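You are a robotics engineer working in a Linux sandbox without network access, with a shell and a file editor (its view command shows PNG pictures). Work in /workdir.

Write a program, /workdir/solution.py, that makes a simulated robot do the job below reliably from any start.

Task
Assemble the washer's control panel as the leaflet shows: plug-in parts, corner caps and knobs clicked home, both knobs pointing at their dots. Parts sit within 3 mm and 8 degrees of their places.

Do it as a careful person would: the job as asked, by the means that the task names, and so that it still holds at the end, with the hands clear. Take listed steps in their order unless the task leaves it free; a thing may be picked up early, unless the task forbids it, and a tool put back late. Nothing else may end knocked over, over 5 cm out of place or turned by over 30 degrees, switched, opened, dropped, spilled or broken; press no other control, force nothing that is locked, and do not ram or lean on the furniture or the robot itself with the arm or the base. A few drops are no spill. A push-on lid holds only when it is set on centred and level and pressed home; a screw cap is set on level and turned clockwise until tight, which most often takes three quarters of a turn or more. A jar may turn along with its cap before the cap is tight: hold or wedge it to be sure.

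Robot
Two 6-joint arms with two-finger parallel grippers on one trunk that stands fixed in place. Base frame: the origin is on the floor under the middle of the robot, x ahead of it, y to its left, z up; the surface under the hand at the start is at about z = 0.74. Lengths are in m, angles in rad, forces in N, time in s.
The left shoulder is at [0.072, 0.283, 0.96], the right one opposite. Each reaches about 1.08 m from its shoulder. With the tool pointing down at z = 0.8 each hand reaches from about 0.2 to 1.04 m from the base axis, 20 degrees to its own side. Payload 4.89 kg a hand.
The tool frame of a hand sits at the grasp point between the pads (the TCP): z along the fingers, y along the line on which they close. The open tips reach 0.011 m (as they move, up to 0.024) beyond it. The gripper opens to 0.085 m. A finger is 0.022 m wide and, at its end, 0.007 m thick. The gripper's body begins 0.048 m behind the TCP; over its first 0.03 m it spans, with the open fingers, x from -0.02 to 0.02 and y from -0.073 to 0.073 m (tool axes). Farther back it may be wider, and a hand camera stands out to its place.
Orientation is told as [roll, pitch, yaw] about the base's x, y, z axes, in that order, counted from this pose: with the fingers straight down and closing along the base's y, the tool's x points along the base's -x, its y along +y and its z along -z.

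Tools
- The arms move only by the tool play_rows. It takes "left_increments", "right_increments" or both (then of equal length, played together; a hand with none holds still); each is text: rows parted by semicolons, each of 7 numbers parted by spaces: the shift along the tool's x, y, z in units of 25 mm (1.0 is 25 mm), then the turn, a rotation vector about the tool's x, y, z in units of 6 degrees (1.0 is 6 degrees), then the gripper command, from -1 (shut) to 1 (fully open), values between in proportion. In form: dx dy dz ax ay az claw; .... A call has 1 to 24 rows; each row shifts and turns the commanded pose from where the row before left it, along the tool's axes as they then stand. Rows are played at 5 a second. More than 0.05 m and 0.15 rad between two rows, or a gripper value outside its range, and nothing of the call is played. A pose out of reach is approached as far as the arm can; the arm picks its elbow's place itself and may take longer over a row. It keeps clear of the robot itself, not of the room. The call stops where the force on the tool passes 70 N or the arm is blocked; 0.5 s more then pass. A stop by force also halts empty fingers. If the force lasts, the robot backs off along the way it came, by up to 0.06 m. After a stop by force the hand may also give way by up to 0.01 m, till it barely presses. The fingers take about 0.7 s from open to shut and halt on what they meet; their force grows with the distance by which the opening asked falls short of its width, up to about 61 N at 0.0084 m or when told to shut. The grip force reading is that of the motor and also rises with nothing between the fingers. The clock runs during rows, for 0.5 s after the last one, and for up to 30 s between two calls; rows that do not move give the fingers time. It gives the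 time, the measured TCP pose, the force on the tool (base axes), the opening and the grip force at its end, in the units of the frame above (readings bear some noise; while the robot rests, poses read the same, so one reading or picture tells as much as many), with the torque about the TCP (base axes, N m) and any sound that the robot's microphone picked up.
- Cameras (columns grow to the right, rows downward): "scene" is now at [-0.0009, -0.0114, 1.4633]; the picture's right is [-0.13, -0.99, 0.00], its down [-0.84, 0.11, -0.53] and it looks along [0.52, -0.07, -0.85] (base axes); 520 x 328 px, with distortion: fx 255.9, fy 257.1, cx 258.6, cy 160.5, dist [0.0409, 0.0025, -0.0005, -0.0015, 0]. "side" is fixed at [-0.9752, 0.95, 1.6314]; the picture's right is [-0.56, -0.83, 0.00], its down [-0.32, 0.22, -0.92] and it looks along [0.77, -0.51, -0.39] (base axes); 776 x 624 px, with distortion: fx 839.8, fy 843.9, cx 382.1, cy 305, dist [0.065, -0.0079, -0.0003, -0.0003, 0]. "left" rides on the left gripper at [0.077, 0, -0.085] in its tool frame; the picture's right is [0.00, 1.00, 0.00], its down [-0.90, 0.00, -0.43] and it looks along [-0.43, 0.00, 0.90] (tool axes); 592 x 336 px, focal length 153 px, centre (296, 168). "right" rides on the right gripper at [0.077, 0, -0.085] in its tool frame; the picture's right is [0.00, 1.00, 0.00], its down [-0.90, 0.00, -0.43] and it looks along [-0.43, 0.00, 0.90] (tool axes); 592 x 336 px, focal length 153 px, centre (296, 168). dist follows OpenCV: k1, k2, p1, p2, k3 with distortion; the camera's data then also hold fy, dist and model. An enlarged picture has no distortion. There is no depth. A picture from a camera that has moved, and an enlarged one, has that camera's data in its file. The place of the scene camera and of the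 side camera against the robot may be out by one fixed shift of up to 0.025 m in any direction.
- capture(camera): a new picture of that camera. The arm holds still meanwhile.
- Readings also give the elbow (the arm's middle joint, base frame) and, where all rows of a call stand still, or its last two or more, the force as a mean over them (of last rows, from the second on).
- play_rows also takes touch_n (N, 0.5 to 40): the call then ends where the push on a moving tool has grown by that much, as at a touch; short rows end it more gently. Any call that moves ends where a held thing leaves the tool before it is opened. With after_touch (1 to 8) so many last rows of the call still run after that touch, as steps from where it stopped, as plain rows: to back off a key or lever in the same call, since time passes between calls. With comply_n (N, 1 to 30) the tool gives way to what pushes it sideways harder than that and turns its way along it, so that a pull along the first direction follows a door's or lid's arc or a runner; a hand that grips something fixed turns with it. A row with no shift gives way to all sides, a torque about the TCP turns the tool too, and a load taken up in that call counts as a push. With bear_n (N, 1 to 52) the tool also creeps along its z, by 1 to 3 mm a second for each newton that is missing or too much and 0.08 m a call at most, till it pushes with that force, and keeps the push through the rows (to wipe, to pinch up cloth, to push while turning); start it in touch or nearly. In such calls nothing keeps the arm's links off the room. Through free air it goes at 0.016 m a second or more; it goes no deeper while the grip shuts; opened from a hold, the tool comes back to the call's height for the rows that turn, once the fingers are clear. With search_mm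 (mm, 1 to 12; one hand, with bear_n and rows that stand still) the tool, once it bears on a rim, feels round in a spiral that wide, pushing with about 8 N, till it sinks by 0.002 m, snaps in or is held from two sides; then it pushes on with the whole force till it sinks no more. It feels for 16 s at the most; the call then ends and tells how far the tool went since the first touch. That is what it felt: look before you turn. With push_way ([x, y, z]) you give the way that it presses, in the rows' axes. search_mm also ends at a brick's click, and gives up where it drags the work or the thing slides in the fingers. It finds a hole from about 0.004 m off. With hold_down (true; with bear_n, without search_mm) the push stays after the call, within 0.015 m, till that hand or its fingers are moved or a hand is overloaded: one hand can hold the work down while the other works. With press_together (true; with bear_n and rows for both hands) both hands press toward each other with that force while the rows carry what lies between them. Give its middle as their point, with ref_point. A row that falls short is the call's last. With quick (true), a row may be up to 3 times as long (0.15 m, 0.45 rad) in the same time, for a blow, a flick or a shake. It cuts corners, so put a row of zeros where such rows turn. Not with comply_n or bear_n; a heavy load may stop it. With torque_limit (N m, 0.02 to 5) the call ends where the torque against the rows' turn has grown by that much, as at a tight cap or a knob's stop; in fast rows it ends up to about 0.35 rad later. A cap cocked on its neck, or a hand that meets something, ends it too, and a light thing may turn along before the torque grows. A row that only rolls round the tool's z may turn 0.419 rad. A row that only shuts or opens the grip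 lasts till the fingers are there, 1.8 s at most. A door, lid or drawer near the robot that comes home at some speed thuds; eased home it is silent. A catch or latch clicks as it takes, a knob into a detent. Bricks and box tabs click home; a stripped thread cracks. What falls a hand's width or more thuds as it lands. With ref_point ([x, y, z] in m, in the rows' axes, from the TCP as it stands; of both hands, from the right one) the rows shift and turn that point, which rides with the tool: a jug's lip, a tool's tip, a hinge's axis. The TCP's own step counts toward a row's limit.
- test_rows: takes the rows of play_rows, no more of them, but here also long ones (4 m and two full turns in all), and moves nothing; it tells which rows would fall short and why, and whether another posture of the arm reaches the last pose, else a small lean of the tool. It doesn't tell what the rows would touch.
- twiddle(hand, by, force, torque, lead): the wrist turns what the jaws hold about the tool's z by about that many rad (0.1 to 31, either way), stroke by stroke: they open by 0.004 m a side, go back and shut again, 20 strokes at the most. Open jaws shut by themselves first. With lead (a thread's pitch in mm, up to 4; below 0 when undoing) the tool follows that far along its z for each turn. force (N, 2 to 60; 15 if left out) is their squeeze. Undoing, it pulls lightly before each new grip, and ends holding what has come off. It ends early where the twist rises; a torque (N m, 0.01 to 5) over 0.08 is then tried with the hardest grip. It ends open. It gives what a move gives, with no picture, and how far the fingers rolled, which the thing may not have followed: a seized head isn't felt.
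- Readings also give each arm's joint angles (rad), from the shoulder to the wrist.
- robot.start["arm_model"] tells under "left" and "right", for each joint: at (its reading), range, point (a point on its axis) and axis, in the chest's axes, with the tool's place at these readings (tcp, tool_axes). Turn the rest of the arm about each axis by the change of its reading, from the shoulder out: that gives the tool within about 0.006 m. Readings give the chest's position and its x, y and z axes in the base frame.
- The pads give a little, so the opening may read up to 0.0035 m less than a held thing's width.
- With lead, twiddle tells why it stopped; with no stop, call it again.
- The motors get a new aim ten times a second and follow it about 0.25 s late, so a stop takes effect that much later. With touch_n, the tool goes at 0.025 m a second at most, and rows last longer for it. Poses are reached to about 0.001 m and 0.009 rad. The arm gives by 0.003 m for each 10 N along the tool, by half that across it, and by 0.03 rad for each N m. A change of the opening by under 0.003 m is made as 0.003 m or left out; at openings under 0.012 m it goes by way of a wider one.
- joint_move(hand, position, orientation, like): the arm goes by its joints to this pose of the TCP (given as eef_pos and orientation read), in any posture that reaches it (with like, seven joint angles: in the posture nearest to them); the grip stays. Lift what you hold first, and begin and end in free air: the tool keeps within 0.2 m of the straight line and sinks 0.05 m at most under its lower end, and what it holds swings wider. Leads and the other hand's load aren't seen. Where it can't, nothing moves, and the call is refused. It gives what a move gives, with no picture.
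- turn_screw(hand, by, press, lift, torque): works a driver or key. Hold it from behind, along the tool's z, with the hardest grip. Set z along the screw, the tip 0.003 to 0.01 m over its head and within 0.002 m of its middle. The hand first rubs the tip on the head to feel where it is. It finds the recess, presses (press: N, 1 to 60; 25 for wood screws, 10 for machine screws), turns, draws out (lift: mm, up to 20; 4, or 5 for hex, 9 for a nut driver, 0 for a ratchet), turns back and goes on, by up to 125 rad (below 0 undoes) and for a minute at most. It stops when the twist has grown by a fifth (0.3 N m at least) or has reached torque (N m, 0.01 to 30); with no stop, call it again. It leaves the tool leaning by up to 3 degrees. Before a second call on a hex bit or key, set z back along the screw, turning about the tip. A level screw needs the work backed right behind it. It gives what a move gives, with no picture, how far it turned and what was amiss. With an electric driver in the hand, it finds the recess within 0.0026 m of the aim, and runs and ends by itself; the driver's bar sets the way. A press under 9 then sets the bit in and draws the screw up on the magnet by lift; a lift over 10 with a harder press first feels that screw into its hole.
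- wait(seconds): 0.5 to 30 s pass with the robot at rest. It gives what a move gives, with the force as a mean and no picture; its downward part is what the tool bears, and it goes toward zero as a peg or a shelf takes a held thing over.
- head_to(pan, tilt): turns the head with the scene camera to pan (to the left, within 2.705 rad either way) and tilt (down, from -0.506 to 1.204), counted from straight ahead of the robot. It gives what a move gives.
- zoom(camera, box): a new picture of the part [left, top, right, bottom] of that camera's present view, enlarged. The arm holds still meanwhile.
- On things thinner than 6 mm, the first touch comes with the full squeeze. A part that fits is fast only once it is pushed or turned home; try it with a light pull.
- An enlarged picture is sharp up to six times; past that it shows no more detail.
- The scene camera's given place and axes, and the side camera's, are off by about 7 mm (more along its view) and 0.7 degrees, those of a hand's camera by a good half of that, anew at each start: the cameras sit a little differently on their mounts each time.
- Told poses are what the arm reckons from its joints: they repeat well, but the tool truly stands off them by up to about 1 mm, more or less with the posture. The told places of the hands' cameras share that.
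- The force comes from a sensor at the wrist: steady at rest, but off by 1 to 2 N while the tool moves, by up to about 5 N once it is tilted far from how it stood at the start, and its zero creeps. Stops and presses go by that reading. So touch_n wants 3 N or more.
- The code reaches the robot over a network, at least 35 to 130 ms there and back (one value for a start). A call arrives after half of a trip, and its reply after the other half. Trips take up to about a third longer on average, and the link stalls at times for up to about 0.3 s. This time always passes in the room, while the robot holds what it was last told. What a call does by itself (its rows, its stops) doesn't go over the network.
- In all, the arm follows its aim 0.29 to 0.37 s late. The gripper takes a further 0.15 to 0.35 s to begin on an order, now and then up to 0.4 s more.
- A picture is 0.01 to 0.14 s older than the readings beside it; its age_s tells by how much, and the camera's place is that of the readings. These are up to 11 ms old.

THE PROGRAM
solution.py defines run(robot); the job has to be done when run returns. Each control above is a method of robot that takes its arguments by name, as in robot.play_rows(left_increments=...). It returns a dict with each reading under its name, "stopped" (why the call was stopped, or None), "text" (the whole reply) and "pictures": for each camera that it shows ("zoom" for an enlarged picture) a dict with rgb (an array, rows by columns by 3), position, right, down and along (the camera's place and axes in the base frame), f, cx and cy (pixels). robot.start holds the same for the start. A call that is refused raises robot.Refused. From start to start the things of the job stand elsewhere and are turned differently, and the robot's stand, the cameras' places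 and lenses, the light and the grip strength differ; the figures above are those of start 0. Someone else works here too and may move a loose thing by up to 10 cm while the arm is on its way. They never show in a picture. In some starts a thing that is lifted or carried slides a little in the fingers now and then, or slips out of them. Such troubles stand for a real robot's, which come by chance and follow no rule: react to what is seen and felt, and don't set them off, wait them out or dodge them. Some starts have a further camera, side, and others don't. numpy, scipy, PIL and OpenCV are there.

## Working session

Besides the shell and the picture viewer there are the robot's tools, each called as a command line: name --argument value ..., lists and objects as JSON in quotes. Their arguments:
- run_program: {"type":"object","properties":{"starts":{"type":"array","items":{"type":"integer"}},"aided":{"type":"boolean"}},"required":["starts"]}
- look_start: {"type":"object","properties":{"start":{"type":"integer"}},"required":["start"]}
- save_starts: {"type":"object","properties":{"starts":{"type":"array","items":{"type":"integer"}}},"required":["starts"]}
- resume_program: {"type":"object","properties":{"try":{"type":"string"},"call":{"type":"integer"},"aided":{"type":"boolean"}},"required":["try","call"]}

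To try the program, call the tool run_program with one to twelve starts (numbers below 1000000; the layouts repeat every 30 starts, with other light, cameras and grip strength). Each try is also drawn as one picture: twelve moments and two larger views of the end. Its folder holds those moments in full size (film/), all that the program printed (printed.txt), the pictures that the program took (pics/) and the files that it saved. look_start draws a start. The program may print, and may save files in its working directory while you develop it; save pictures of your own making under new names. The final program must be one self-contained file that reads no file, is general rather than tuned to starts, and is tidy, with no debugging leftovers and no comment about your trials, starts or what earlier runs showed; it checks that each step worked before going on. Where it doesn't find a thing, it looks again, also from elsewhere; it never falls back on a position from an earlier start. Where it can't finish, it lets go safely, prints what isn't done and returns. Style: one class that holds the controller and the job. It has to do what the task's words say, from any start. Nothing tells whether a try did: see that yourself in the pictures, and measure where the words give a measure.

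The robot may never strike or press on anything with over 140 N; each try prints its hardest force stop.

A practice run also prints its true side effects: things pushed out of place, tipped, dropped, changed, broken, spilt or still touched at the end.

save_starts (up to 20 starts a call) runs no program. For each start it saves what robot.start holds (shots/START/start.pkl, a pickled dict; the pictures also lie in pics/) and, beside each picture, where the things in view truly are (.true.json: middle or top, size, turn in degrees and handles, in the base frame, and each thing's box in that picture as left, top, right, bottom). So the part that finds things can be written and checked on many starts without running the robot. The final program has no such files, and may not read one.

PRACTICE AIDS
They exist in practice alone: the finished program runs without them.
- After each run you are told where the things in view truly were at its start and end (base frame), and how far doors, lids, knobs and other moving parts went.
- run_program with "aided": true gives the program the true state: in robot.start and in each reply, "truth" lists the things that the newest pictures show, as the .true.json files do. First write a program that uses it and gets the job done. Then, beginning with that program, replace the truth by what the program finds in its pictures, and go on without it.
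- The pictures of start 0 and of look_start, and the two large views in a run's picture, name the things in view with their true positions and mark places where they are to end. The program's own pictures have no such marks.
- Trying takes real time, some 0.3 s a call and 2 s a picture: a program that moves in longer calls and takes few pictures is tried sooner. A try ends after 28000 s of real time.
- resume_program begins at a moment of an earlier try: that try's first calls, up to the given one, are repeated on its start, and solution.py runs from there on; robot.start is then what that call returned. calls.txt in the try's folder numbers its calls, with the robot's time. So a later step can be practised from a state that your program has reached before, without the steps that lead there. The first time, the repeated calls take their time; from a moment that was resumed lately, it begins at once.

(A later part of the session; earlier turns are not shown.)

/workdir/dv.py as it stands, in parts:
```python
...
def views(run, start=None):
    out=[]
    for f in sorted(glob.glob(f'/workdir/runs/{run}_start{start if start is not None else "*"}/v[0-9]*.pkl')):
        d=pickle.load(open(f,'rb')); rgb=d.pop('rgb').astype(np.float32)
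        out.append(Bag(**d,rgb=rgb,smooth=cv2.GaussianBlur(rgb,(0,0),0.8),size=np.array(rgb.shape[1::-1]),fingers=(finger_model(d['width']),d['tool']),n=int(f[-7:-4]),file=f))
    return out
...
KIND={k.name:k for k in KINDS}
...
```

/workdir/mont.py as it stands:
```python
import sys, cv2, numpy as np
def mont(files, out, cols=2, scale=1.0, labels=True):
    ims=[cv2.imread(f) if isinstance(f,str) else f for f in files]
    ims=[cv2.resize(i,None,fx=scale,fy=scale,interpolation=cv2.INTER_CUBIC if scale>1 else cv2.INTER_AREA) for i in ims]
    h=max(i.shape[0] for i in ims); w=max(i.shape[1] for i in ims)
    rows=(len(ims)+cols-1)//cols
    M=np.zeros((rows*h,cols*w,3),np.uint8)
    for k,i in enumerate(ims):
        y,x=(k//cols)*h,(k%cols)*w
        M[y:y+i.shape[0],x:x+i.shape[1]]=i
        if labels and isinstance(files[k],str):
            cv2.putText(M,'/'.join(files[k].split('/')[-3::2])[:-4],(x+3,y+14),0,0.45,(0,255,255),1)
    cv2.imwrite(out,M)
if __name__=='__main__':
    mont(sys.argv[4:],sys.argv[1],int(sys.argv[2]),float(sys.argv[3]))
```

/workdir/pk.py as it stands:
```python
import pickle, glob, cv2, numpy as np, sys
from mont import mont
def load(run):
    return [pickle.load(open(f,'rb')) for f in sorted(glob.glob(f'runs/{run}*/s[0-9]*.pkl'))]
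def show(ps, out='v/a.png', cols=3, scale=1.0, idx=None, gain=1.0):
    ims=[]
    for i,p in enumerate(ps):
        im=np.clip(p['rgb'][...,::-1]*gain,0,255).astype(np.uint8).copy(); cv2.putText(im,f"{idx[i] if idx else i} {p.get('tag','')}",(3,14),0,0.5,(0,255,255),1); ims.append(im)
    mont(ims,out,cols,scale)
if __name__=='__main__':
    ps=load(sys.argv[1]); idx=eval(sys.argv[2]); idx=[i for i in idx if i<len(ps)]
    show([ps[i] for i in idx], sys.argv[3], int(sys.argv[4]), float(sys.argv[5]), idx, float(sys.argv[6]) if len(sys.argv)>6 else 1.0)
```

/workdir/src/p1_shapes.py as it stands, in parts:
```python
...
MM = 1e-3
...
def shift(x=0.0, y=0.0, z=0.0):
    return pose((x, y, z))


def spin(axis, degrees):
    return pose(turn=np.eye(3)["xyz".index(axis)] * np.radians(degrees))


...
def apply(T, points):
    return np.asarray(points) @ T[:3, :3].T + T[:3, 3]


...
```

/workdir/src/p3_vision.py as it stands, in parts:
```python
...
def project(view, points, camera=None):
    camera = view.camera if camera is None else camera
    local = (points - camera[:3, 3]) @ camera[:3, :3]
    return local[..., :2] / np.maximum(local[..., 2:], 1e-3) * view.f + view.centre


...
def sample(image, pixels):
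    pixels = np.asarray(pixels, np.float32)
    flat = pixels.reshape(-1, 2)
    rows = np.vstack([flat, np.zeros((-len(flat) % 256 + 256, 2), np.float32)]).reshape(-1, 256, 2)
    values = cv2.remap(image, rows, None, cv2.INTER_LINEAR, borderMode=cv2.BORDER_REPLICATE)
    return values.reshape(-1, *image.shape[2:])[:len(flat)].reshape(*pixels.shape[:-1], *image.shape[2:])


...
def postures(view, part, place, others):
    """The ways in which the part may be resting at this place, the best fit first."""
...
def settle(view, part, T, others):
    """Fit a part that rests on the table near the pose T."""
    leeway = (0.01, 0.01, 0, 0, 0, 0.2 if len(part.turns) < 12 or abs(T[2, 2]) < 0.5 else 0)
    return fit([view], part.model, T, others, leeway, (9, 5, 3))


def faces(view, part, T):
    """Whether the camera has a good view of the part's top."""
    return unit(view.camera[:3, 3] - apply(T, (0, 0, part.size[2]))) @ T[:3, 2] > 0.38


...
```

View /workdir/v/a.png

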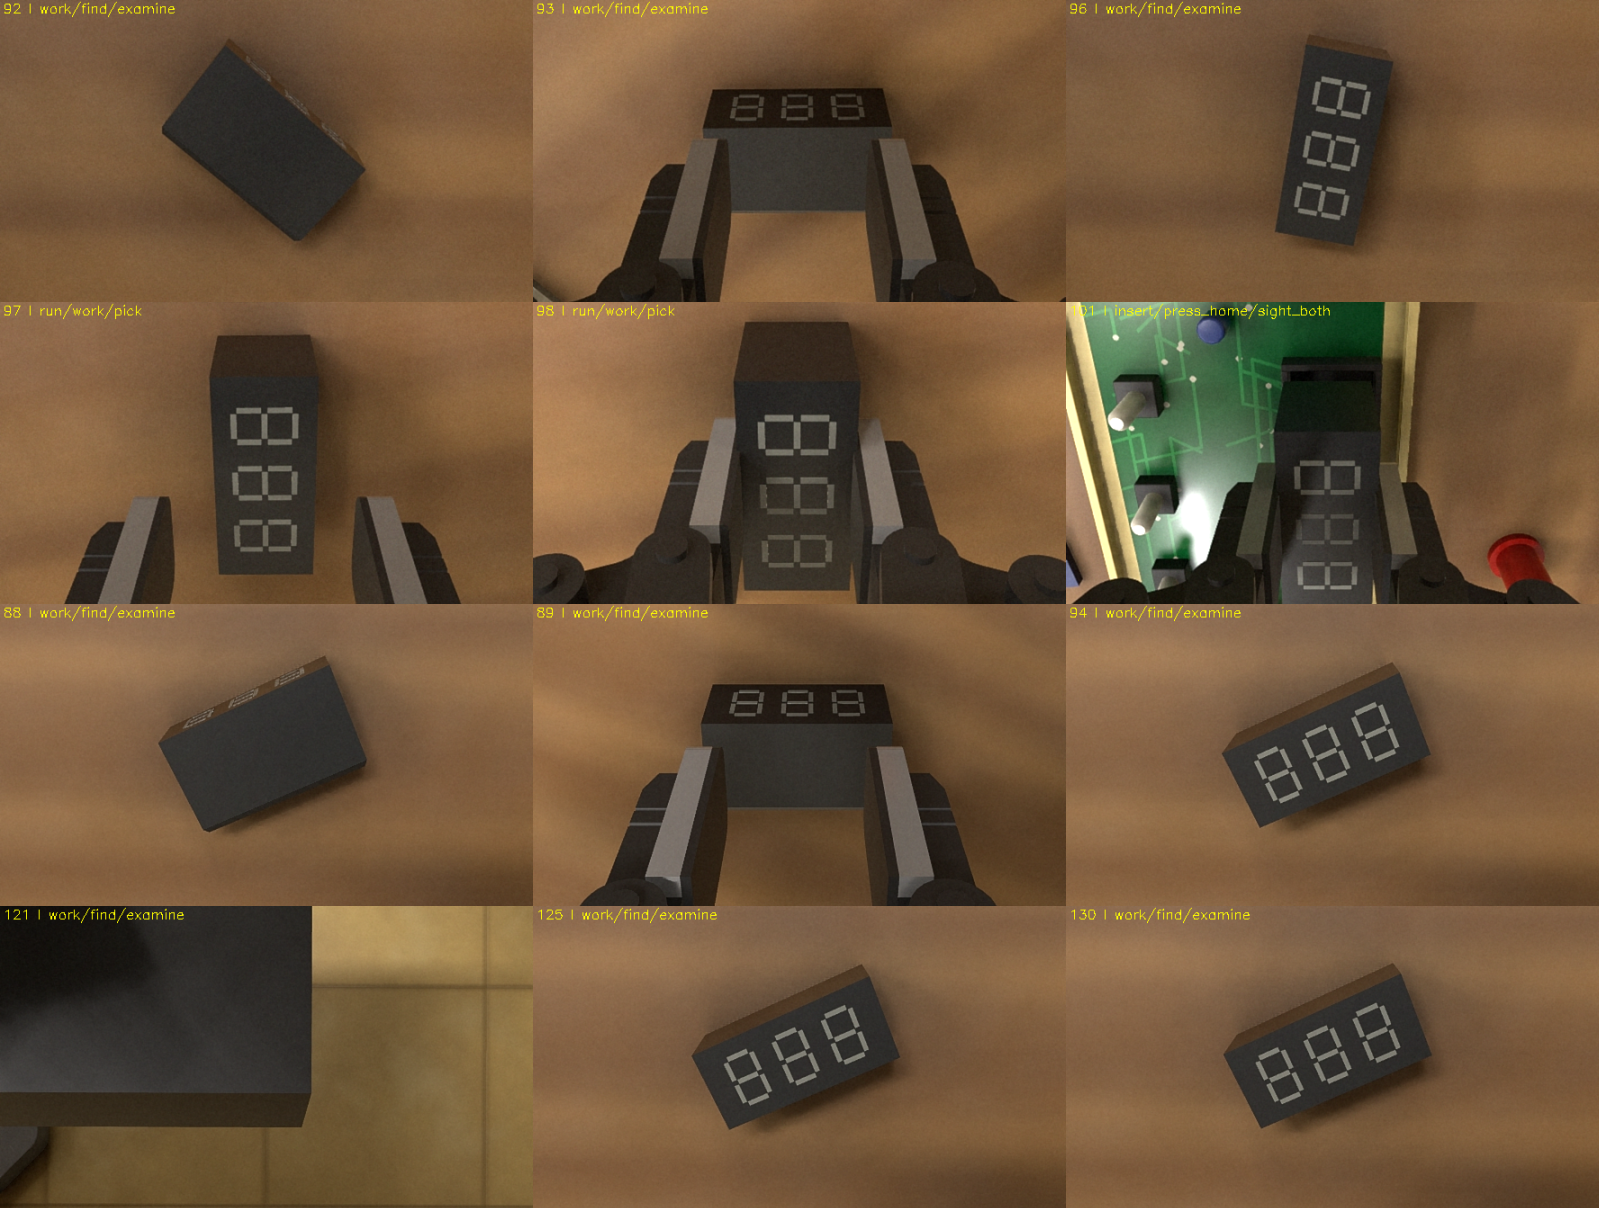

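```bash
cd /workdir && cat > /tmp/a.py <<'E'
exec(open('/workdir/dv.py').read())
V=views('015',16); W=views('015',21)
part=KIND['display']
ims=[]
for v,T in ((V[97],shift(0.7317,0.418,0.74)@spin('z',168.4)),(V[93],None),(W[89],None)):
    if T is None:
        c=(0.7314,0.418) if v is V[93] else (0.6444,0.2589)
        fs=postures(v,part,np.r_[c,0.75],[])
        T=[f.pose for f in fs if faces(v,part,f.pose)][0]
    f=settle(v,part,T,[]); T=f.pose; print(f.share)
    xs=np.arange(-30,30.01,0.05); ys=np.arange(15,-15.01,-0.05)
    P=np.stack(np.meshgrid(xs,ys,[31.0]),-1)[:,:,0]*MM
    im=sample(v.rgb,project(v,apply(T,P)))
    g=im.mean(2)
    def edges(p,ax):
        d=np.gradient(cv2.GaussianBlur(p[None].astype(np.float32),(0,0),3)[0]); i=[k for k in range(1,len(d)-1) if abs(d[k])>0.35*abs(d).max() and abs(d[k])>=abs(d[k-1]) and abs(d[k])>abs(d[k+1])]
        return np.round(ax[i],2)
    print('x at y=3.5',edges(g[np.abs(np.abs(ys)-3.5)<1].mean(0),xs))
    print('x at y=0',edges(g[np.abs(ys)<0.3].mean(0),xs))
    print('y at x=0',edges(g[:,np.abs(xs)<1.5].mean(1),ys))
    print('y at x=4',edges(g[:,np.abs(np.abs(xs)-3.7)<0.3].mean(1),ys))
    ims.append(np.clip(im[...,::-1]*2,0,255).astype(np.uint8))
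mont(ims,'/workdir/v/a.png',2,0.6)
E
python3 /tmp/a.py
```

```text
0.8308884
x at y=3.5 [-27.   -19.8  -18.4  -11.85 -10.35  -4.8   -3.35   3.2    4.65  10.15
  11.65  18.2   19.6 ]
x at y=0 [-27.05 -18.2  -12.    -3.2    3.05  11.75  18.05]
y at x=0 [12.    7.7   6.3   0.7  -0.7  -6.25 -7.65]
y at x=4 [12.    6.25  0.75 -0.7  -6.3 ]
0.8604651
x at y=3.5 [-26.95 -19.75 -18.25 -11.75 -10.25  -4.7   -3.3    3.25   4.7   10.3
  11.7   18.3   19.75  26.95]
x at y=0 [-26.95 -18.1  -11.95  -3.05   3.1   11.95  18.1   27.  ]
y at x=0 [ 12.05   7.7    5.95   0.6   -1.1   -6.25  -8.   -11.65]
y at x=4 [ 12.     6.4    0.4   -0.7   -6.8  -11.75]
0.92537284
x at y=3.5 [-26.95 -19.7  -18.3  -11.65 -10.3   -4.6   -3.25   3.35   4.7   10.35
  11.75  18.35  19.75  27.  ]
x at y=0 [-27.05 -18.05 -11.95  -2.95   3.1   12.05  18.15  27.  ]
y at x=0 [  7.9    5.9    0.6   -1.05  -6.15  -7.95 -12.1 ]
y at x=4 [ 11.9    6.35   0.5   -0.6   -6.75 -12.1 ]
```

View /workdir/v/a.png

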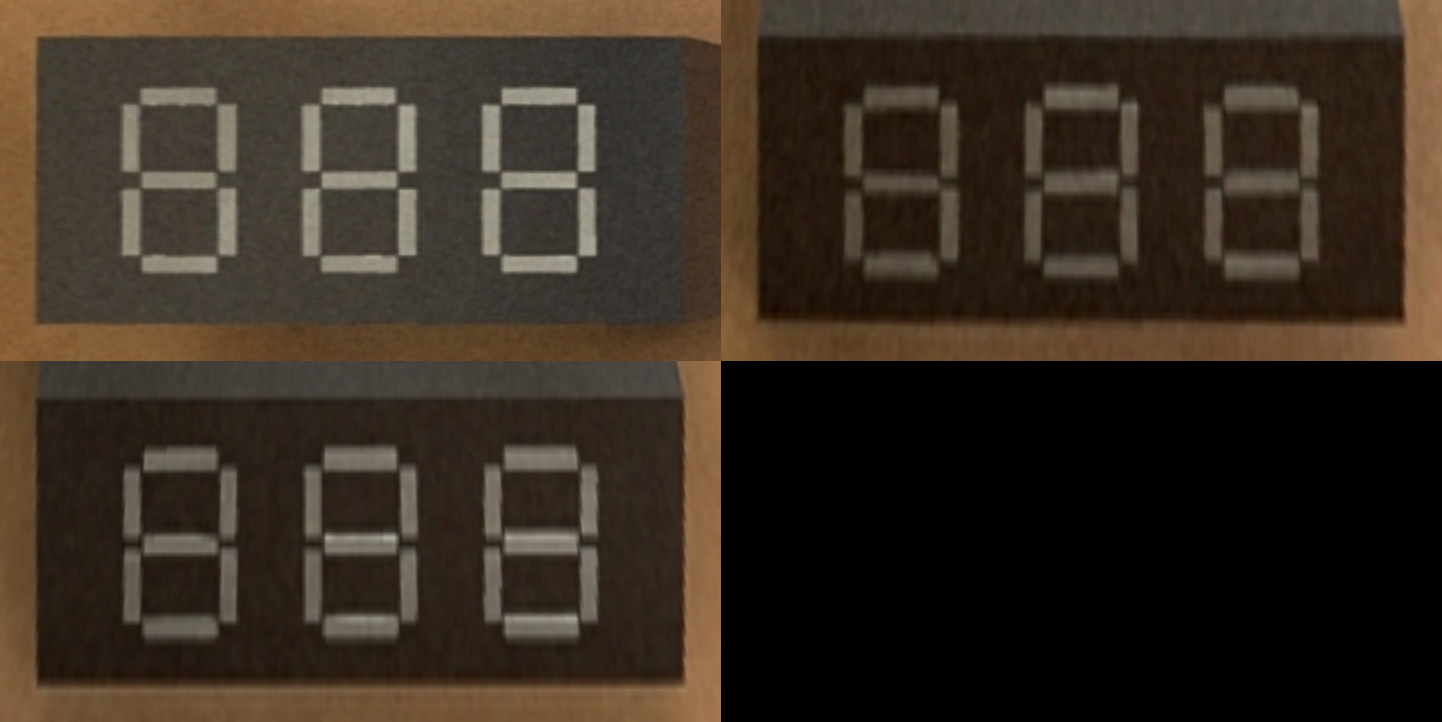

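```bash
cd /workdir && ls && wc -l src/*.py dev/*.py && cat build.sh && cat src/p1_shapes.py src/p2_models.py
```

```text
ba0.py
blobs.pkl
build.sh
dev
devlib.py
dv.py
ex1.py
ex2.py
ex3.py
ex4.py
geo.py
geo1.pkl
geo1.py
geo2.py
geo3.py
geo4.py
he0.npy
he0L.npy
lg.sh
mont.py
pics
pk.py
runs
shots
solution.py
src
start0
t1.py
t2.py
t3.py
t4.py
t5.py
t6.py
v
  104 src/p1_shapes.py
  107 src/p2_models.py
  319 src/p3_vision.py
  136 src/p4_arm.py
  239 src/p5_control.py
  284 src/p6_job.py
   62 dev/hooks.py
   14 dev/r1.py
   50 dev/r2.py
   32 dev/r3.py
 1347 total
#!/bin/bash
# build.sh [devfile...]: without arguments the final program
cd /workdir
cat src/p[0-9]_*.py > solution.py
if [ $# -gt 0 ]; then cat dev/hooks.py "$@" >> solution.py; fi
python3 -c "import ast;ast.parse(open('/workdir/solution.py').read())" && wc -l solution.py
from types import SimpleNamespace as Bag

import cv2
import numpy as np
from scipy.spatial import cKDTree
from scipy.spatial.transform import Rotation

MM = 1e-3
UP = np.array([0.0, 0.0, 1.0])
TABLE_Z = 0.74

# ---------------------------------------------------------------- poses (4 x 4 matrices)


def pose(at=(0, 0, 0), turn=(0, 0, 0)):
    T = np.eye(4)
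    T[:3, :3] = cv2.Rodrigues(np.array(turn, float))[0]
    T[:3, 3] = at
    return T


def shift(x=0.0, y=0.0, z=0.0):
    return pose((x, y, z))


def spin(axis, degrees):
    return pose(turn=np.eye(3)["xyz".index(axis)] * np.radians(degrees))


def inverse(T):
    return np.linalg.inv(T)


def apply(T, points):
    return np.asarray(points) @ T[:3, :3].T + T[:3, 3]


def turn_of(T):
    return Rotation.from_matrix(T[:3, :3]).as_rotvec()


def nudged(T, step):
    """T shifted by step[:3] and turned about its own origin by step[3:], both in the outer frame's axes."""
    out = pose(turn=step[3:]) @ T
    out[:3, 3] = T[:3, 3] + step[:3]
    return out


def unit(v):
    return v / (np.linalg.norm(v, axis=-1, keepdims=True) + 1e-12)


# ---------------------------------------------------------------- solids (sizes given in mm)

PAINT = {
    "table": (101, 75, 50), "cream": (185, 165, 100), "pcb": (35, 85, 42), "black": (42, 40, 37),
    "slate": (60, 57, 54), "yellow": (185, 150, 32), "orange": (190, 93, 31), "blue": (48, 80, 140),
    "red": (160, 42, 32), "green": (48, 100, 48), "white": (195, 188, 168), "grey": (112, 110, 104),
    "steel": (135, 130, 118), "navy": (58, 62, 98), "violet": (50, 55, 110), "finger": (36, 32, 28),
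}


def solid(lower, upper, paint, holes=(), smooth=False):
    """A convex solid between two like polygons, less the solids in holes."""
    lower, upper = lower * MM, upper * MM
    sides = unit(np.cross(np.roll(lower, -1, 0) - lower, upper - lower))
    normals = np.vstack([sides, -UP, UP])
    offsets = np.r_[(sides * lower).sum(1), -lower[0, 2], upper[0, 2]]
    corners = np.vstack([lower, upper])
    middle = corners.mean(0)
    return Bag(lower=lower, upper=upper, normals=normals, offsets=offsets, middle=middle, holes=holes, smooth=smooth,
               radius=np.linalg.norm(corners - middle, axis=1).max(), colour=np.array(PAINT[paint], float))


def block(x, y, z0, z1, size, paint, top=None, holes=()):
    square = np.array([[-1, -1], [1, -1], [1, 1], [-1, 1]]) / 2
    rings = [np.c_[square * s + (x, y), np.full(4, z)] for s, z in ((size, z0), (size if top is None else top, z1))]
    return solid(*rings, paint, holes)


def rod(x, y, z0, z1, width, paint, top=None, holes=()):
    angles = np.arange(24) * np.pi / 12
    circle = np.c_[np.cos(angles), np.sin(angles)] * 0.503
    rings = [np.c_[circle * w + (x, y), np.full(24, z)] for w, z in ((width, z0), (top or width, z1))]
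    return solid(*rings, paint, holes, smooth=True)


def bounds(model):
    corners = np.vstack([ring for body in model for ring in (body.lower, body.upper)])
    return np.array([corners.min(0), corners.max(0)])


def cloud(model, spacing=8 * MM):
    """Points all over the tops and the sides of a model."""
    points = []
    for body in model:
        counts = (np.ptp(bounds([body]), axis=0) / spacing).astype(int) + 2
        for level, ring in enumerate(np.linspace(body.upper, body.lower, counts[2])):
            if body.smooth:
                points += [ring[::2], ring.mean(0)] if level == 0 else [ring[::4]]
            else:
                grid = np.linspace(*np.linspace(ring[[0, 3]], ring[[1, 2]], counts[0]).transpose(1, 0, 2), counts[1])
                points += list(grid) if level == 0 else [grid[0], grid[-1], grid[:, 0], grid[:, -1]]
    return np.vstack(points)


# ---------------------------------------------------------------- the panel
# Each thing's origin is the middle of its foot. The board's x runs along it, its y towards the display.

CORNERS = [(x, y) for y in (38, -38) for x in (-136, 136)]
SWITCHES = [((i - 2.5) * 36, -30) for i in range(6)]
SHAFTS = [(-100, 22), (100, 22)]
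PCB_Z = 12.3


def socket(x, y, size, paint):
    outer, inner = np.add(size, 5), np.add(size, 1)
    return [block(x, y, PCB_Z, 18.8, outer, paint, holes=[block(x, y, PCB_Z, 18.8, inner, paint)]),
            block(x, y, PCB_Z, PCB_Z + 0.2, inner, "slate")]


def board_model():
    model = [block(0, 0, 0, 17, (300, 104), "cream", holes=[block(0, 0, 11, 17, (294, 98), "cream")]),
             block(0, 0, 11, PCB_Z, (282, 86), "pcb"),
             rod(122, -6, PCB_Z, 18.4, 23.6, "grey", holes=[rod(122, -6, PCB_Z, 18.4, 19.2, "grey")])]
    model += socket(-122, -6, (17, 20), "yellow") + socket(62, 24, (20, 17), "orange")
    model += socket(-62, 24, (20, 17), "blue") + socket(80, -4, (22, 11), "red") + socket(0, 28, (54, 24), "black")
    model += [rod(x, -5, PCB_Z, 20.6, 7.6, "violet") for x in (-40, 30, 42)]
    for x, y in CORNERS:
        model += [rod(x, y, 11, 40, 15, "cream"), rod(x, y, 40, 54.5, 7.6, "cream"),
                  rod(x, y, 54.5, 57, 7.6, "cream", 4.4)]
    for x, y in SHAFTS:
        model += [block(x, y, PCB_Z, 23.4, (16, 16), "steel"), rod(x, y, 23.4, 44.2, 11, "grey"),
                  rod(x, y, 44.2, 52, 6.4, "steel"), rod(x, y, 52, 55.5, 6.4, "steel", 4)]
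    for (x, y), paint in zip(SWITCHES, ["red", *["white"] * 4, "green"]):
        model += [block(x, y, PCB_Z, 18, (12, 12), "black"), rod(x, y, 18, 31, 6, paint),
                  rod(x, y, 31, 33, 6, paint, 3.7)]
    return model


def fascia_model():
    holes = [block(0, 28, 0, 4, (57, 27), "navy")]
    for places, width in ((CORNERS, 9), (SWITCHES, 18.4), (SHAFTS, 13.5)):
        holes += [rod(x, y, 0, 4, width, "navy") for x, y in places]
    return [block(0, 0, 0, 4, (300, 104), "navy", holes=holes), block(0, 0, 4, 18.2, (89.6, 12), "cream"),
            block(0, 0, 18.2, 20, (89.6, 12), "cream", (86, 8.4)),
            *[rod(x, 44.5, 4, 4.1, 5.6, "white") for x, _ in SHAFTS]]


def kind(name, paint, size, model, bite, seats, turns=12, mouth=6.5, marks=None):
    """A sort of part. The fingers take it bite deep, and it looks alike in so many turns about its axis. It meets its
    seats on the board mouth above where it ends. marks are the light and the dark points that tell its top."""
    return Bag(name=name, paint=paint, size=np.array(size) * MM, round=size[0] == size[1], model=model,
               cloud=cloud(model), radius=np.ptp(bounds(model), axis=0).max() / 2, bite=bite * MM, mouth=mouth * MM,
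               turns=[spin("z", 360 * i / turns) for i in range(turns)],
               marks=marks and [np.array([(x, y, size[2]) for x in xs for y in ys]) * MM for xs, ys in marks],
               seats=[shift(x * MM, y * MM, z * MM) @ spin("z", turn) for x, y, z, turn in seats])


def plug_in(name, paint, size, label, bite, x, y, turn=0):
    foot, height = np.array(size[:2]), size[2]
    model = [block(0, 0, 0, 2, foot - 2.4, paint, foot), block(0, 0, 2, height, foot, paint)]
    if label:
        model.append(block(0, 0, height, height + 0.1, label, "white"))
        marks = [((-4, -2, 0, 2, 4), (-1.5, 0, 1.5)), ((-8.3, 8.3), (-1.5, 0, 1.5))]
    else:
        marks = [((-19, -11, -4, 4, 11, 19), (-4, -3, 3, 4)), ((-15, -7.5, 0, 7.5, 15), (-4, -3, 3, 4))]
    return kind(name, paint, size, model, bite, [(x, y, PCB_Z, turn)], turns=2, marks=marks)


def button(name, paint, places):
    model = [rod(0, 0, 0, 3, 21, paint), rod(0, 0, 3, 31, 16, paint), rod(0, 0, 31, 33, 16, paint, 12.5)]
    return kind(name, paint, (16, 16, 33), model, 14, [(x, y, 18, 0) for x, y in places], mouth=15)


def fixture(model, spacing):
    return Bag(model=model, cloud=cloud(model, spacing))


BOARD = fixture(board_model(), 8 * MM)
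LEAFLET = fixture([block(0, 140, 0, 255, (421, 280), "white", (421, 2))], 15 * MM)
BACKDROP = cloud([block(0, 0, 0, 600, (1, 1800), "white")], 40 * MM)
FASCIA = kind("fascia", "navy", (90, 12, 20), fascia_model(), 12, [(0, 0, 40, 0)], turns=1, mouth=17)
BUZZER = [rod(0, 0, 0, 17.8, 18, "black"), rod(0, 0, 17.8, 19, 18, "black", 16.3), rod(0, 0, 19, 19.1, 4, "grey")]
CAP = [rod(0, 0, 0, 14, 16, "grey"), rod(0, 0, 14, 16, 16, "grey", 12.7)]
KNOB = [rod(0, 0, 0, 16, 31, "white"), rod(0, 0, 16, 18, 31, "white", 27), block(0, 7.8, 18, 18.1, (2.7, 11.7), "red")]
KINDS = [  # in the leaflet's order
    plug_in("yellow relay", "yellow", (20, 17, 22), (12, 10.5), 12, -122, -6, 90),
    plug_in("orange relay", "orange", (20, 17, 22), (12, 10.5), 12, 62, 24),
    plug_in("blue relay", "blue", (20, 17, 22), (12, 10.5), 12, -62, 24),
    kind("buzzer", "black", (18, 18, 19), BUZZER, 10, [(122, -6, PCB_Z, 0)],
         marks=[((-0.5, 0.5), (-0.5, 0.5)), ((-4, 4), (-4, 4))]),
    plug_in("fuse", "red", (22, 11, 22), (13.2, 6.6), 12, 80, -4),
    plug_in("display", "black", (54, 24, 31), None, 16, 0, 28),
    button("red button", "red", SWITCHES[:1]),
    button("white button", "white", SWITCHES[1:5]),
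    button("green button", "green", SWITCHES[5:]),
    FASCIA,
    kind("corner cap", "grey", (16, 16, 16), CAP, 11, [(x, y, 44, 0) for x, y in CORNERS], mouth=13),
    kind("knob", "white", (31, 31, 18), KNOB, 13, [(x, y, 44.2, 0) for x, y in SHAFTS], turns=1, mouth=11.3),
]


def middle_of(part, T):
    return apply(T, (0, 0, part.size[2] / 2))


def resting(part, T, spot):
    """The part turned as T is, lying on the table with its middle over the spot."""
    T = shift(*(np.r_[spot[:2], 0] - middle_of(part, T))) @ T
    return shift(z=TABLE_Z - apply(T, part.cloud)[:, 2].min()) @ T
```

```bash
cd /workdir && cat src/p3_vision.py
```

```text
# ---------------------------------------------------------------- predicting what a camera sees


def project(view, points, camera=None):
    camera = view.camera if camera is None else camera
    local = (points - camera[:3, 3]) @ camera[:3, :3]
    return local[..., :2] / np.maximum(local[..., 2:], 1e-3) * view.f + view.centre


def rays(view, pixels):
    pixels = np.asarray(pixels, float)
    return unit(np.concatenate([(pixels - view.centre) / view.f, np.ones(pixels.shape[:-1] + (1,))], -1)
                @ view.camera[:3, :3].T)


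def on_plane(view, pixels, z):
    way, eye = rays(view, pixels), view.camera[:3, 3]
    return eye + way * ((z - eye[2]) / np.minimum(way[..., 2:], -1e-3))


def in_frame(view, pixels, margin=3):
    return ((pixels >= margin) & (pixels <= view.size - 1 - margin)).all(-1)


def span(body, eye, ways):
    """Where rays enter and leave a convex solid, and through which faces."""
    rate = ways @ body.normals.T
    rate[np.abs(rate) < 1e-9] = 1e-9
    reach = (body.offsets - body.normals @ eye) / rate
    entries, exits = np.where(rate < 0, reach, -np.inf), np.where(rate > 0, reach, np.inf)
    return entries.max(1), exits.min(1), entries.argmax(1), exits.argmin(1)


def cast(scene, eye, ways):
    """Distance, shaded colour and index in scene (-1: the table) of what each ray meets first."""
    depth = np.where(ways[:, 2] < -1e-3, (TABLE_Z - 0.5 * MM - eye[2]) / np.minimum(ways[:, 2], -1e-3), 9.0)
    colour = np.tile(np.array(PAINT["table"], float), (len(ways), 1))
    owner = np.full(len(ways), -1)
    for index, (model, T) in enumerate(scene):
        start, local = apply(inverse(T), eye), ways @ T[:3, :3]
        for body in model:
            to_middle = body.middle - start
            near = np.flatnonzero(to_middle @ to_middle - (local @ to_middle) ** 2 < body.radius ** 2)
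            if not len(near):
                continue
            enter, leave, face, _ = span(body, start, local[near])
            normal = body.normals[face]
            for hole in body.holes:
                first, last, _, wall = span(hole, start, local[near])
                within = (first <= enter + 1e-6) & (enter < last)
                enter = np.where(within, last + 2e-6, enter)
                normal[within] = -hole.normals[wall[within]]
            hit = (enter < leave) & (enter > 0) & (enter < depth[near])
            depth[near[hit]], owner[near[hit]] = enter[hit], index
            colour[near[hit]] = body.colour * (0.6 + 0.4 * (normal[hit] @ T[2, :3]))[:, None]
    return depth, colour, owner


def segments(body, eye):
    """The creases of a solid and, if it is round, the two lines of its outline."""
    facing = body.normals[:-2] @ eye > body.offsets[:-2]
    upright = facing != np.roll(facing, 1) if body.smooth else np.ones(len(facing), bool)
    return (np.vstack([body.lower, body.upper, body.lower[upright]]),
            np.vstack([np.roll(body.lower, -1, 0), np.roll(body.upper, -1, 0), body.upper[upright]]))


def tones(rgb):
    """Colours as two hue values and a weak brightness value, so that shadows count for little."""
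    mix = np.array([[0.71, -0.71, 0.0], [0.41, 0.41, -0.82], [0.2, 0.2, 0.2]], np.float32)
    return np.log(np.asarray(rgb, np.float32) + 10.0) @ mix.T


def outline(view, model, T, others=(), spacing=5.0):
    """Points on the model's visible edges, each with its direction in the picture and the contrast expected."""
    eye = view.camera[:3, 3]
    local_eye = apply(inverse(T), eye)
    lines = [segments(b, local_eye) for body in model for b in (body, *body.holes)]
    a, b = np.vstack([line[0] for line in lines]), np.vstack([line[1] for line in lines])
    run = project(view, apply(T, b)) - project(view, apply(T, a))
    length = np.minimum(np.linalg.norm(run, axis=1), 1500.0)
    ends = np.cumsum(length)
    marks = np.arange(spacing / 2, ends[-1], spacing)
    k = np.searchsorted(ends, marks)
    points = b[k] + (a[k] - b[k]) * ((ends[k] - marks) / length[k])[:, None]
    pixels = project(view, apply(T, points))
    keep = in_frame(view, pixels)
    points, pixels, normals = points[keep], pixels[keep], unit(run[k[keep]])[:, ::-1] * (1, -1)
    depth, colour, owner = (x.reshape(3, len(points), *x.shape[1:]) for x in cast(
        [(model, T), view.fingers, *others], eye, rays(view, np.vstack([pixels, pixels - 1.5 * normals, pixels + 1.5 * normals]))))
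    contrast = tones(colour[2]) - tones(colour[1])
    strength = np.linalg.norm(contrast, axis=1)
    distance = np.linalg.norm(apply(T, points) - eye, axis=1)
    keep = (depth[0] > distance - 0.4 * MM) & (strength > 0.1) & (owner == 0).any(0)
    keep &= ~((owner > 0) & (depth < distance - 3 * MM)).any(0)
    return Bag(view=view, points=points[keep], normals=normals[keep], contrast=unit(contrast[keep]),
               strength=strength[keep])


# ---------------------------------------------------------------- fitting models to pictures


def sample(image, pixels):
    pixels = np.asarray(pixels, np.float32)
    flat = pixels.reshape(-1, 2)
    rows = np.vstack([flat, np.zeros((-len(flat) % 256 + 256, 2), np.float32)]).reshape(-1, 256, 2)
    values = cv2.remap(image, rows, None, cv2.INTER_LINEAR, borderMode=cv2.BORDER_REPLICATE)
    return values.reshape(-1, *image.shape[2:])[:len(flat)].reshape(*pixels.shape[:-1], *image.shape[2:])


def match(edges, T, reach):
    """Find each predicted edge point in the picture, within reach pixels across the edge."""
    view, steps = edges.view, np.arange(-reach - 3, reach + 4)
    pixels = project(view, apply(T, edges.points))
    across = pixels[:, None] + steps[:, None] * edges.normals[:, None]
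    along = 1.5 * edges.normals[:, None, ::-1] * (1, -1)
    profile = sum(sample(view.smooth, across + side * along) for side in (-1, 0, 1)) / 3
    toned = tones(profile)
    score = np.einsum("nkc,nc->nk", toned[:, 4:] - toned[:, :-4], edges.contrast)[:, 1:-1]
    slope = np.linalg.norm(profile[:, 2:] - profile[:, :-2], axis=2)[:, 1:-1]
    before, peak, after = slope[:, :-2], slope[:, 1:-1], slope[:, 2:]
    score = np.where((peak >= before) & (peak > after), score / np.minimum(edges.strength, 0.6)[:, None], 0.0)
    best = (np.minimum(score, 0.8) * (1 - 0.4 * (steps[3:-3] / reach) ** 2)).argmax(1)
    rows = np.arange(len(best))
    before, peak, after = before[rows, best], peak[rows, best], after[rows, best]
    offset = steps[3:-3][best] + np.clip((after - before) / (4 * peak - 2 * before - 2 * after + 1e-6), -0.5, 0.5)
    edges.found = pixels + offset[:, None] * edges.normals
    edges.weight = np.clip((score[rows, best] - 0.1) / 0.3, 0.0, 1.0)
    return edges


def misses(edges, T, camera=None):
    return ((project(edges.view, apply(T, edges.points), camera) - edges.found) * edges.normals).sum(1)


def solve(residuals, weight, leeway, scale):
    """Robust least squares from zero; leeway is how far each unknown is expected to be from it."""
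    leeway = np.asarray(leeway, float)
    x, free = np.zeros(len(leeway)), np.flatnonzero(leeway > 0)
    for _ in range(2):
        r = residuals(x)
        J = np.array([(residuals(x + 1e-5 * np.eye(len(x))[i]) - r) / 1e-5 for i in free]).T
        step = np.zeros(len(free))
        for _ in range(6):
            w = weight / (1 + ((r + J @ step) / scale) ** 2) ** 2
            step = -np.linalg.solve(J.T @ (J * w[:, None]) + np.diag(leeway[free] ** -2),
                                    J.T @ (w * r) + x[free] * leeway[free] ** -2)
        x[free] += step
    return x


FLAT = (0.01, 0.01, 0, 0, 0, 0.2)


def fit(views, model, T, others=(), leeway=FLAT, reaches=(8, 4, 3), axes=np.eye(3)):
    """Settle the model on its edges; gives its pose, the share of the edges that agree and their number."""
    def moved(x):
        return nudged(T, np.r_[axes @ x[:3], axes @ x[3:]])

    share, count = 0.0, 0
    for reach in reaches:
        sets = [match(e, T, reach) for e in (outline(v, model, T, others) for v in views) if len(e.points)]
        count = sum(len(e.points) for e in sets)
        if count < 12:
            return Bag(pose=T, share=0.0, count=count)
        weight = np.concatenate([e.weight for e in sets])
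        T = moved(solve(lambda x: np.concatenate([misses(e, moved(x)) for e in sets]), weight, leeway, reach / 2))
        share = np.mean((np.abs(np.concatenate([misses(e, T) for e in sets])) < 1.3) * weight)
    return Bag(pose=T, share=share, count=count)


def sweep(view, model, poses, others=(), radius=0.01):
    """Slide the model over the table round each of the poses; gives (score, pose) for each, the best first."""
    pixel = np.linalg.norm(poses[0][:3, 3] - view.camera[:3, 3]) / view.f
    step = max(2.0 * pixel, radius / 12)
    toned = tones(cv2.GaussianBlur(view.rgb, (0, 0), 0.6 * step / pixel))
    slopes = [cv2.Sobel(toned, cv2.CV_32F, *order) * (0.3 * step / pixel) for order in ((1, 0), (0, 1))]
    line = np.arange(-np.ceil(radius / step), np.ceil(radius / step) + 1) * step
    grid = np.array([(x, y, 0.0) for x in line for y in line])
    results = []
    for T in poses:
        edges = outline(view, model, T, others, spacing=6.0)
        if len(edges.points) < 10:
            results.append((0.0, T))
            continue
        some = slice(None, None, len(edges.points) // 250 + 1)
        pixels = project(view, apply(T, edges.points[some]) + grid[:, None])
        score = sum((sample(slope, pixels) * edges.contrast[some]).sum(2) * edges.normals[some, i]
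                    for i, slope in enumerate(slopes))
        score = (np.clip(score / np.minimum(edges.strength[some], 0.6), -0.3, 1.0) * in_frame(view, pixels, 0)).mean(1)
        results.append((score.max(), shift(*grid[score.argmax()]) @ T))
    return sorted(results, key=lambda result: -result[0])


# ---------------------------------------------------------------- finding things on the table


def top_view(view, z, pixel=1.5 * MM, reach=0.45):
    """The picture laid out on a level plane: its colours, where they are valid, and each cell's place."""
    eye = view.camera[:3, 3]
    line = np.arange(-1, 1, pixel / min(reach, 1.2 * (eye[2] - z))) * min(reach, 1.2 * (eye[2] - z))
    places = np.stack(np.meshgrid(eye[0] + line, eye[1] + line, [z], indexing="ij"), -1)[:, :, 0]
    pixels = project(view, places)
    return sample(view.smooth, pixels), in_frame(view, pixels, 1), places


def find_plate(view, thing, paint):
    """The board or the fascia, by the large patch of its colour."""
    colours, valid, places = top_view(view, TABLE_Z + 0.008, 3 * MM)
    toned = tones(colours)[..., :2]
    table, own = tones(PAINT["table"])[:2], tones(PAINT[paint])[:2]
    mask = valid & (np.linalg.norm(toned - own, axis=2) < np.linalg.norm(toned - table, axis=2))
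    mask = cv2.morphologyEx(mask.astype(np.uint8), cv2.MORPH_CLOSE, np.ones((5, 5), np.uint8))
    count, labels = cv2.connectedComponents(cv2.morphologyEx(mask, cv2.MORPH_OPEN, np.ones((5, 5), np.uint8)))
    best = Bag(pose=None, share=0.0)
    for label in range(1, count):
        patch = places[labels == label][:, :2].astype(np.float32)
        (x, y), sides, heading = cv2.minAreaRect(patch)
        if 0.18 < max(sides) < 0.38 and 0.05 < min(sides) < 0.16:
            heading += 90 * (sides[0] < sides[1])
            poses = [shift(x, y, TABLE_Z) @ spin("z", heading + half + a) for half in (0, 180) for a in range(-6, 7, 2)]
            for _, guess in sweep(view, thing.model, poses, radius=0.012 + abs(0.3 - max(sides)) / 2)[:3]:
                found = fit([view], thing.model, guess, reaches=(5, 3, 3))
                best = found if found.share > best.share and found.count > 100 else best
    return best


def find_leaflet(view, near):
    poses = [shift(*near) @ spin("z", heading) for heading in range(-114, -65, 6)]
    guess = sweep(view, LEAFLET.model, poses, radius=0.2)[0][1]
    guess = sweep(view, LEAFLET.model, [guess @ spin("z", a) for a in range(-6, 7, 2)], radius=0.03)[0][1]
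    return fit([view], LEAFLET.model, guess, reaches=(8, 5, 3))


def blobs(view, scene):
    """What stands out from the table where the things of the scene do not hide it, and a test of whether a place
    was in plain view."""
    pixel = 1.5 * MM
    colours, valid, places = top_view(view, TABLE_Z + 0.012, pixel)
    eye, origin, hidden = view.camera[:3, 3], places[0, 0], np.zeros(valid.shape, np.uint8)
    for model, T in scene:
        for body in model:
            way = apply(T, np.vstack([body.lower, body.upper])) - eye
            shadow = (eye + way * (origin - eye)[2] / np.minimum(way[:, 2:], -0.02) - origin) / pixel
            cv2.fillConvexPoly(hidden, cv2.convexHull(np.int32(shadow[:, 1::-1].round())), 1)
    plain = cv2.erode(np.uint8(valid), np.ones((25, 25), np.uint8), borderValue=0) & (1 - hidden)
    plain &= np.linalg.norm((places - eye)[..., :2], axis=2) < 0.72 * (eye - origin)[2]
    valid &= cv2.dilate(hidden, np.ones((5, 5), np.uint8)) == 0

    def in_view(place):
        return bool(plain[tuple(np.clip(np.int32((place - origin)[:2] / pixel), 0, np.array(plain.shape) - 1))])

    if valid.sum() < 500:
        return [], lambda place: False
    toned = tones(colours)
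    toned -= np.median(toned[valid], axis=0)
    coarse = np.uint8(np.clip((toned * valid[..., None])[::2, ::2] * 100 + 128, 0, 255))
    ground = cv2.resize(cv2.medianBlur(coarse, 33), valid.shape[::-1]) / 100 - 1.28
    contrast = np.linalg.norm((toned - ground) * (1, 1, 0.5), axis=2) * valid
    mask = cv2.morphologyEx(np.uint8(contrast > 0.19), cv2.MORPH_CLOSE, np.ones((3, 3), np.uint8))
    count, labels, stats, _ = cv2.connectedComponentsWithStats(
        cv2.morphologyEx(mask, cv2.MORPH_OPEN, np.ones((3, 3), np.uint8)))
    found = []
    for label in range(1, count):
        if stats[label, 4] * pixel ** 2 > 90e-6 and stats[label, 2:4].max() * pixel < 0.12:
            within = labels == label
            core = within & (contrast >= np.median(contrast[within]))
            rim = places[within & (cv2.erode(np.uint8(within), np.ones((3, 3), np.uint8)) == 0)][::3]
            found.append(Bag(place=places[within].mean(0), area=within.sum() * pixel ** 2,
                             tone=np.median(toned[core], axis=0) + tones(PAINT["table"]),
                             cloud=np.vstack([rim + z * UP for z in (-0.008, 0.006, 0.02)])))
    return [blob for blob in found if in_view(blob.place)], in_view


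def usual_area(part):
    length, width, height = part.size
    return length * (width + height) * (0.59 if part.round else 0.78)


def unlikeness(blob, part):
    """How far a blob's colour and size are from a part's."""
    own = tones(PAINT[part.paint])
    leeway = 0.1 + 0.1 * np.linalg.norm(own[:2])
    return np.hypot(np.linalg.norm((blob.tone - own) / (leeway, leeway, 0.2)), np.log(blob.area / usual_area(part)) / 0.35)


def postures(view, part, place, others):
    """The ways in which the part may be resting at this place, the best fit first."""
    sides = [spin("x", 0), spin("x", 180), spin("x", 90)] + ([] if part.round else [spin("y", 90)])
    fits = []
    for side in sides:
        standing = abs(side[2, 2]) > 0.5
        span_of_turns = 360 / len(part.turns) if standing else 360
        headings = [0] if span_of_turns < 45 else np.arange(0, span_of_turns, 10)
        guesses = sweep(view, part.model, [resting(part, spin("z", a) @ side, place) for a in headings], others, 0.014)
        tried = []
        for score, guess in guesses[:8]:
            if score > 0.6 * guesses[0][0] and all(np.trace(T[:3, :3].T @ guess[:3, :3]) < 2.7 for T in tried):
                tried.append(guess)
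                fits.append(settle(view, part, guess, others))
    return sorted(fits, key=lambda found: -found.share)


def settle(view, part, T, others):
    """Fit a part that rests on the table near the pose T."""
    leeway = (0.01, 0.01, 0, 0, 0, 0.2 if len(part.turns) < 12 or abs(T[2, 2]) < 0.5 else 0)
    return fit([view], part.model, T, others, leeway, (9, 5, 3))


def faces(view, part, T):
    """Whether the camera has a good view of the part's top."""
    return unit(view.camera[:3, 3] - apply(T, (0, 0, part.size[2]))) @ T[:3, 2] > 0.38


def marked(view, part, T):
    """How much lighter the marks on the part's top look than the ground between them."""
    light, dark = (np.median(tones(sample(view.smooth, project(view, apply(T, p))))[:, 2]) for p in part.marks)
    return light - dark
```

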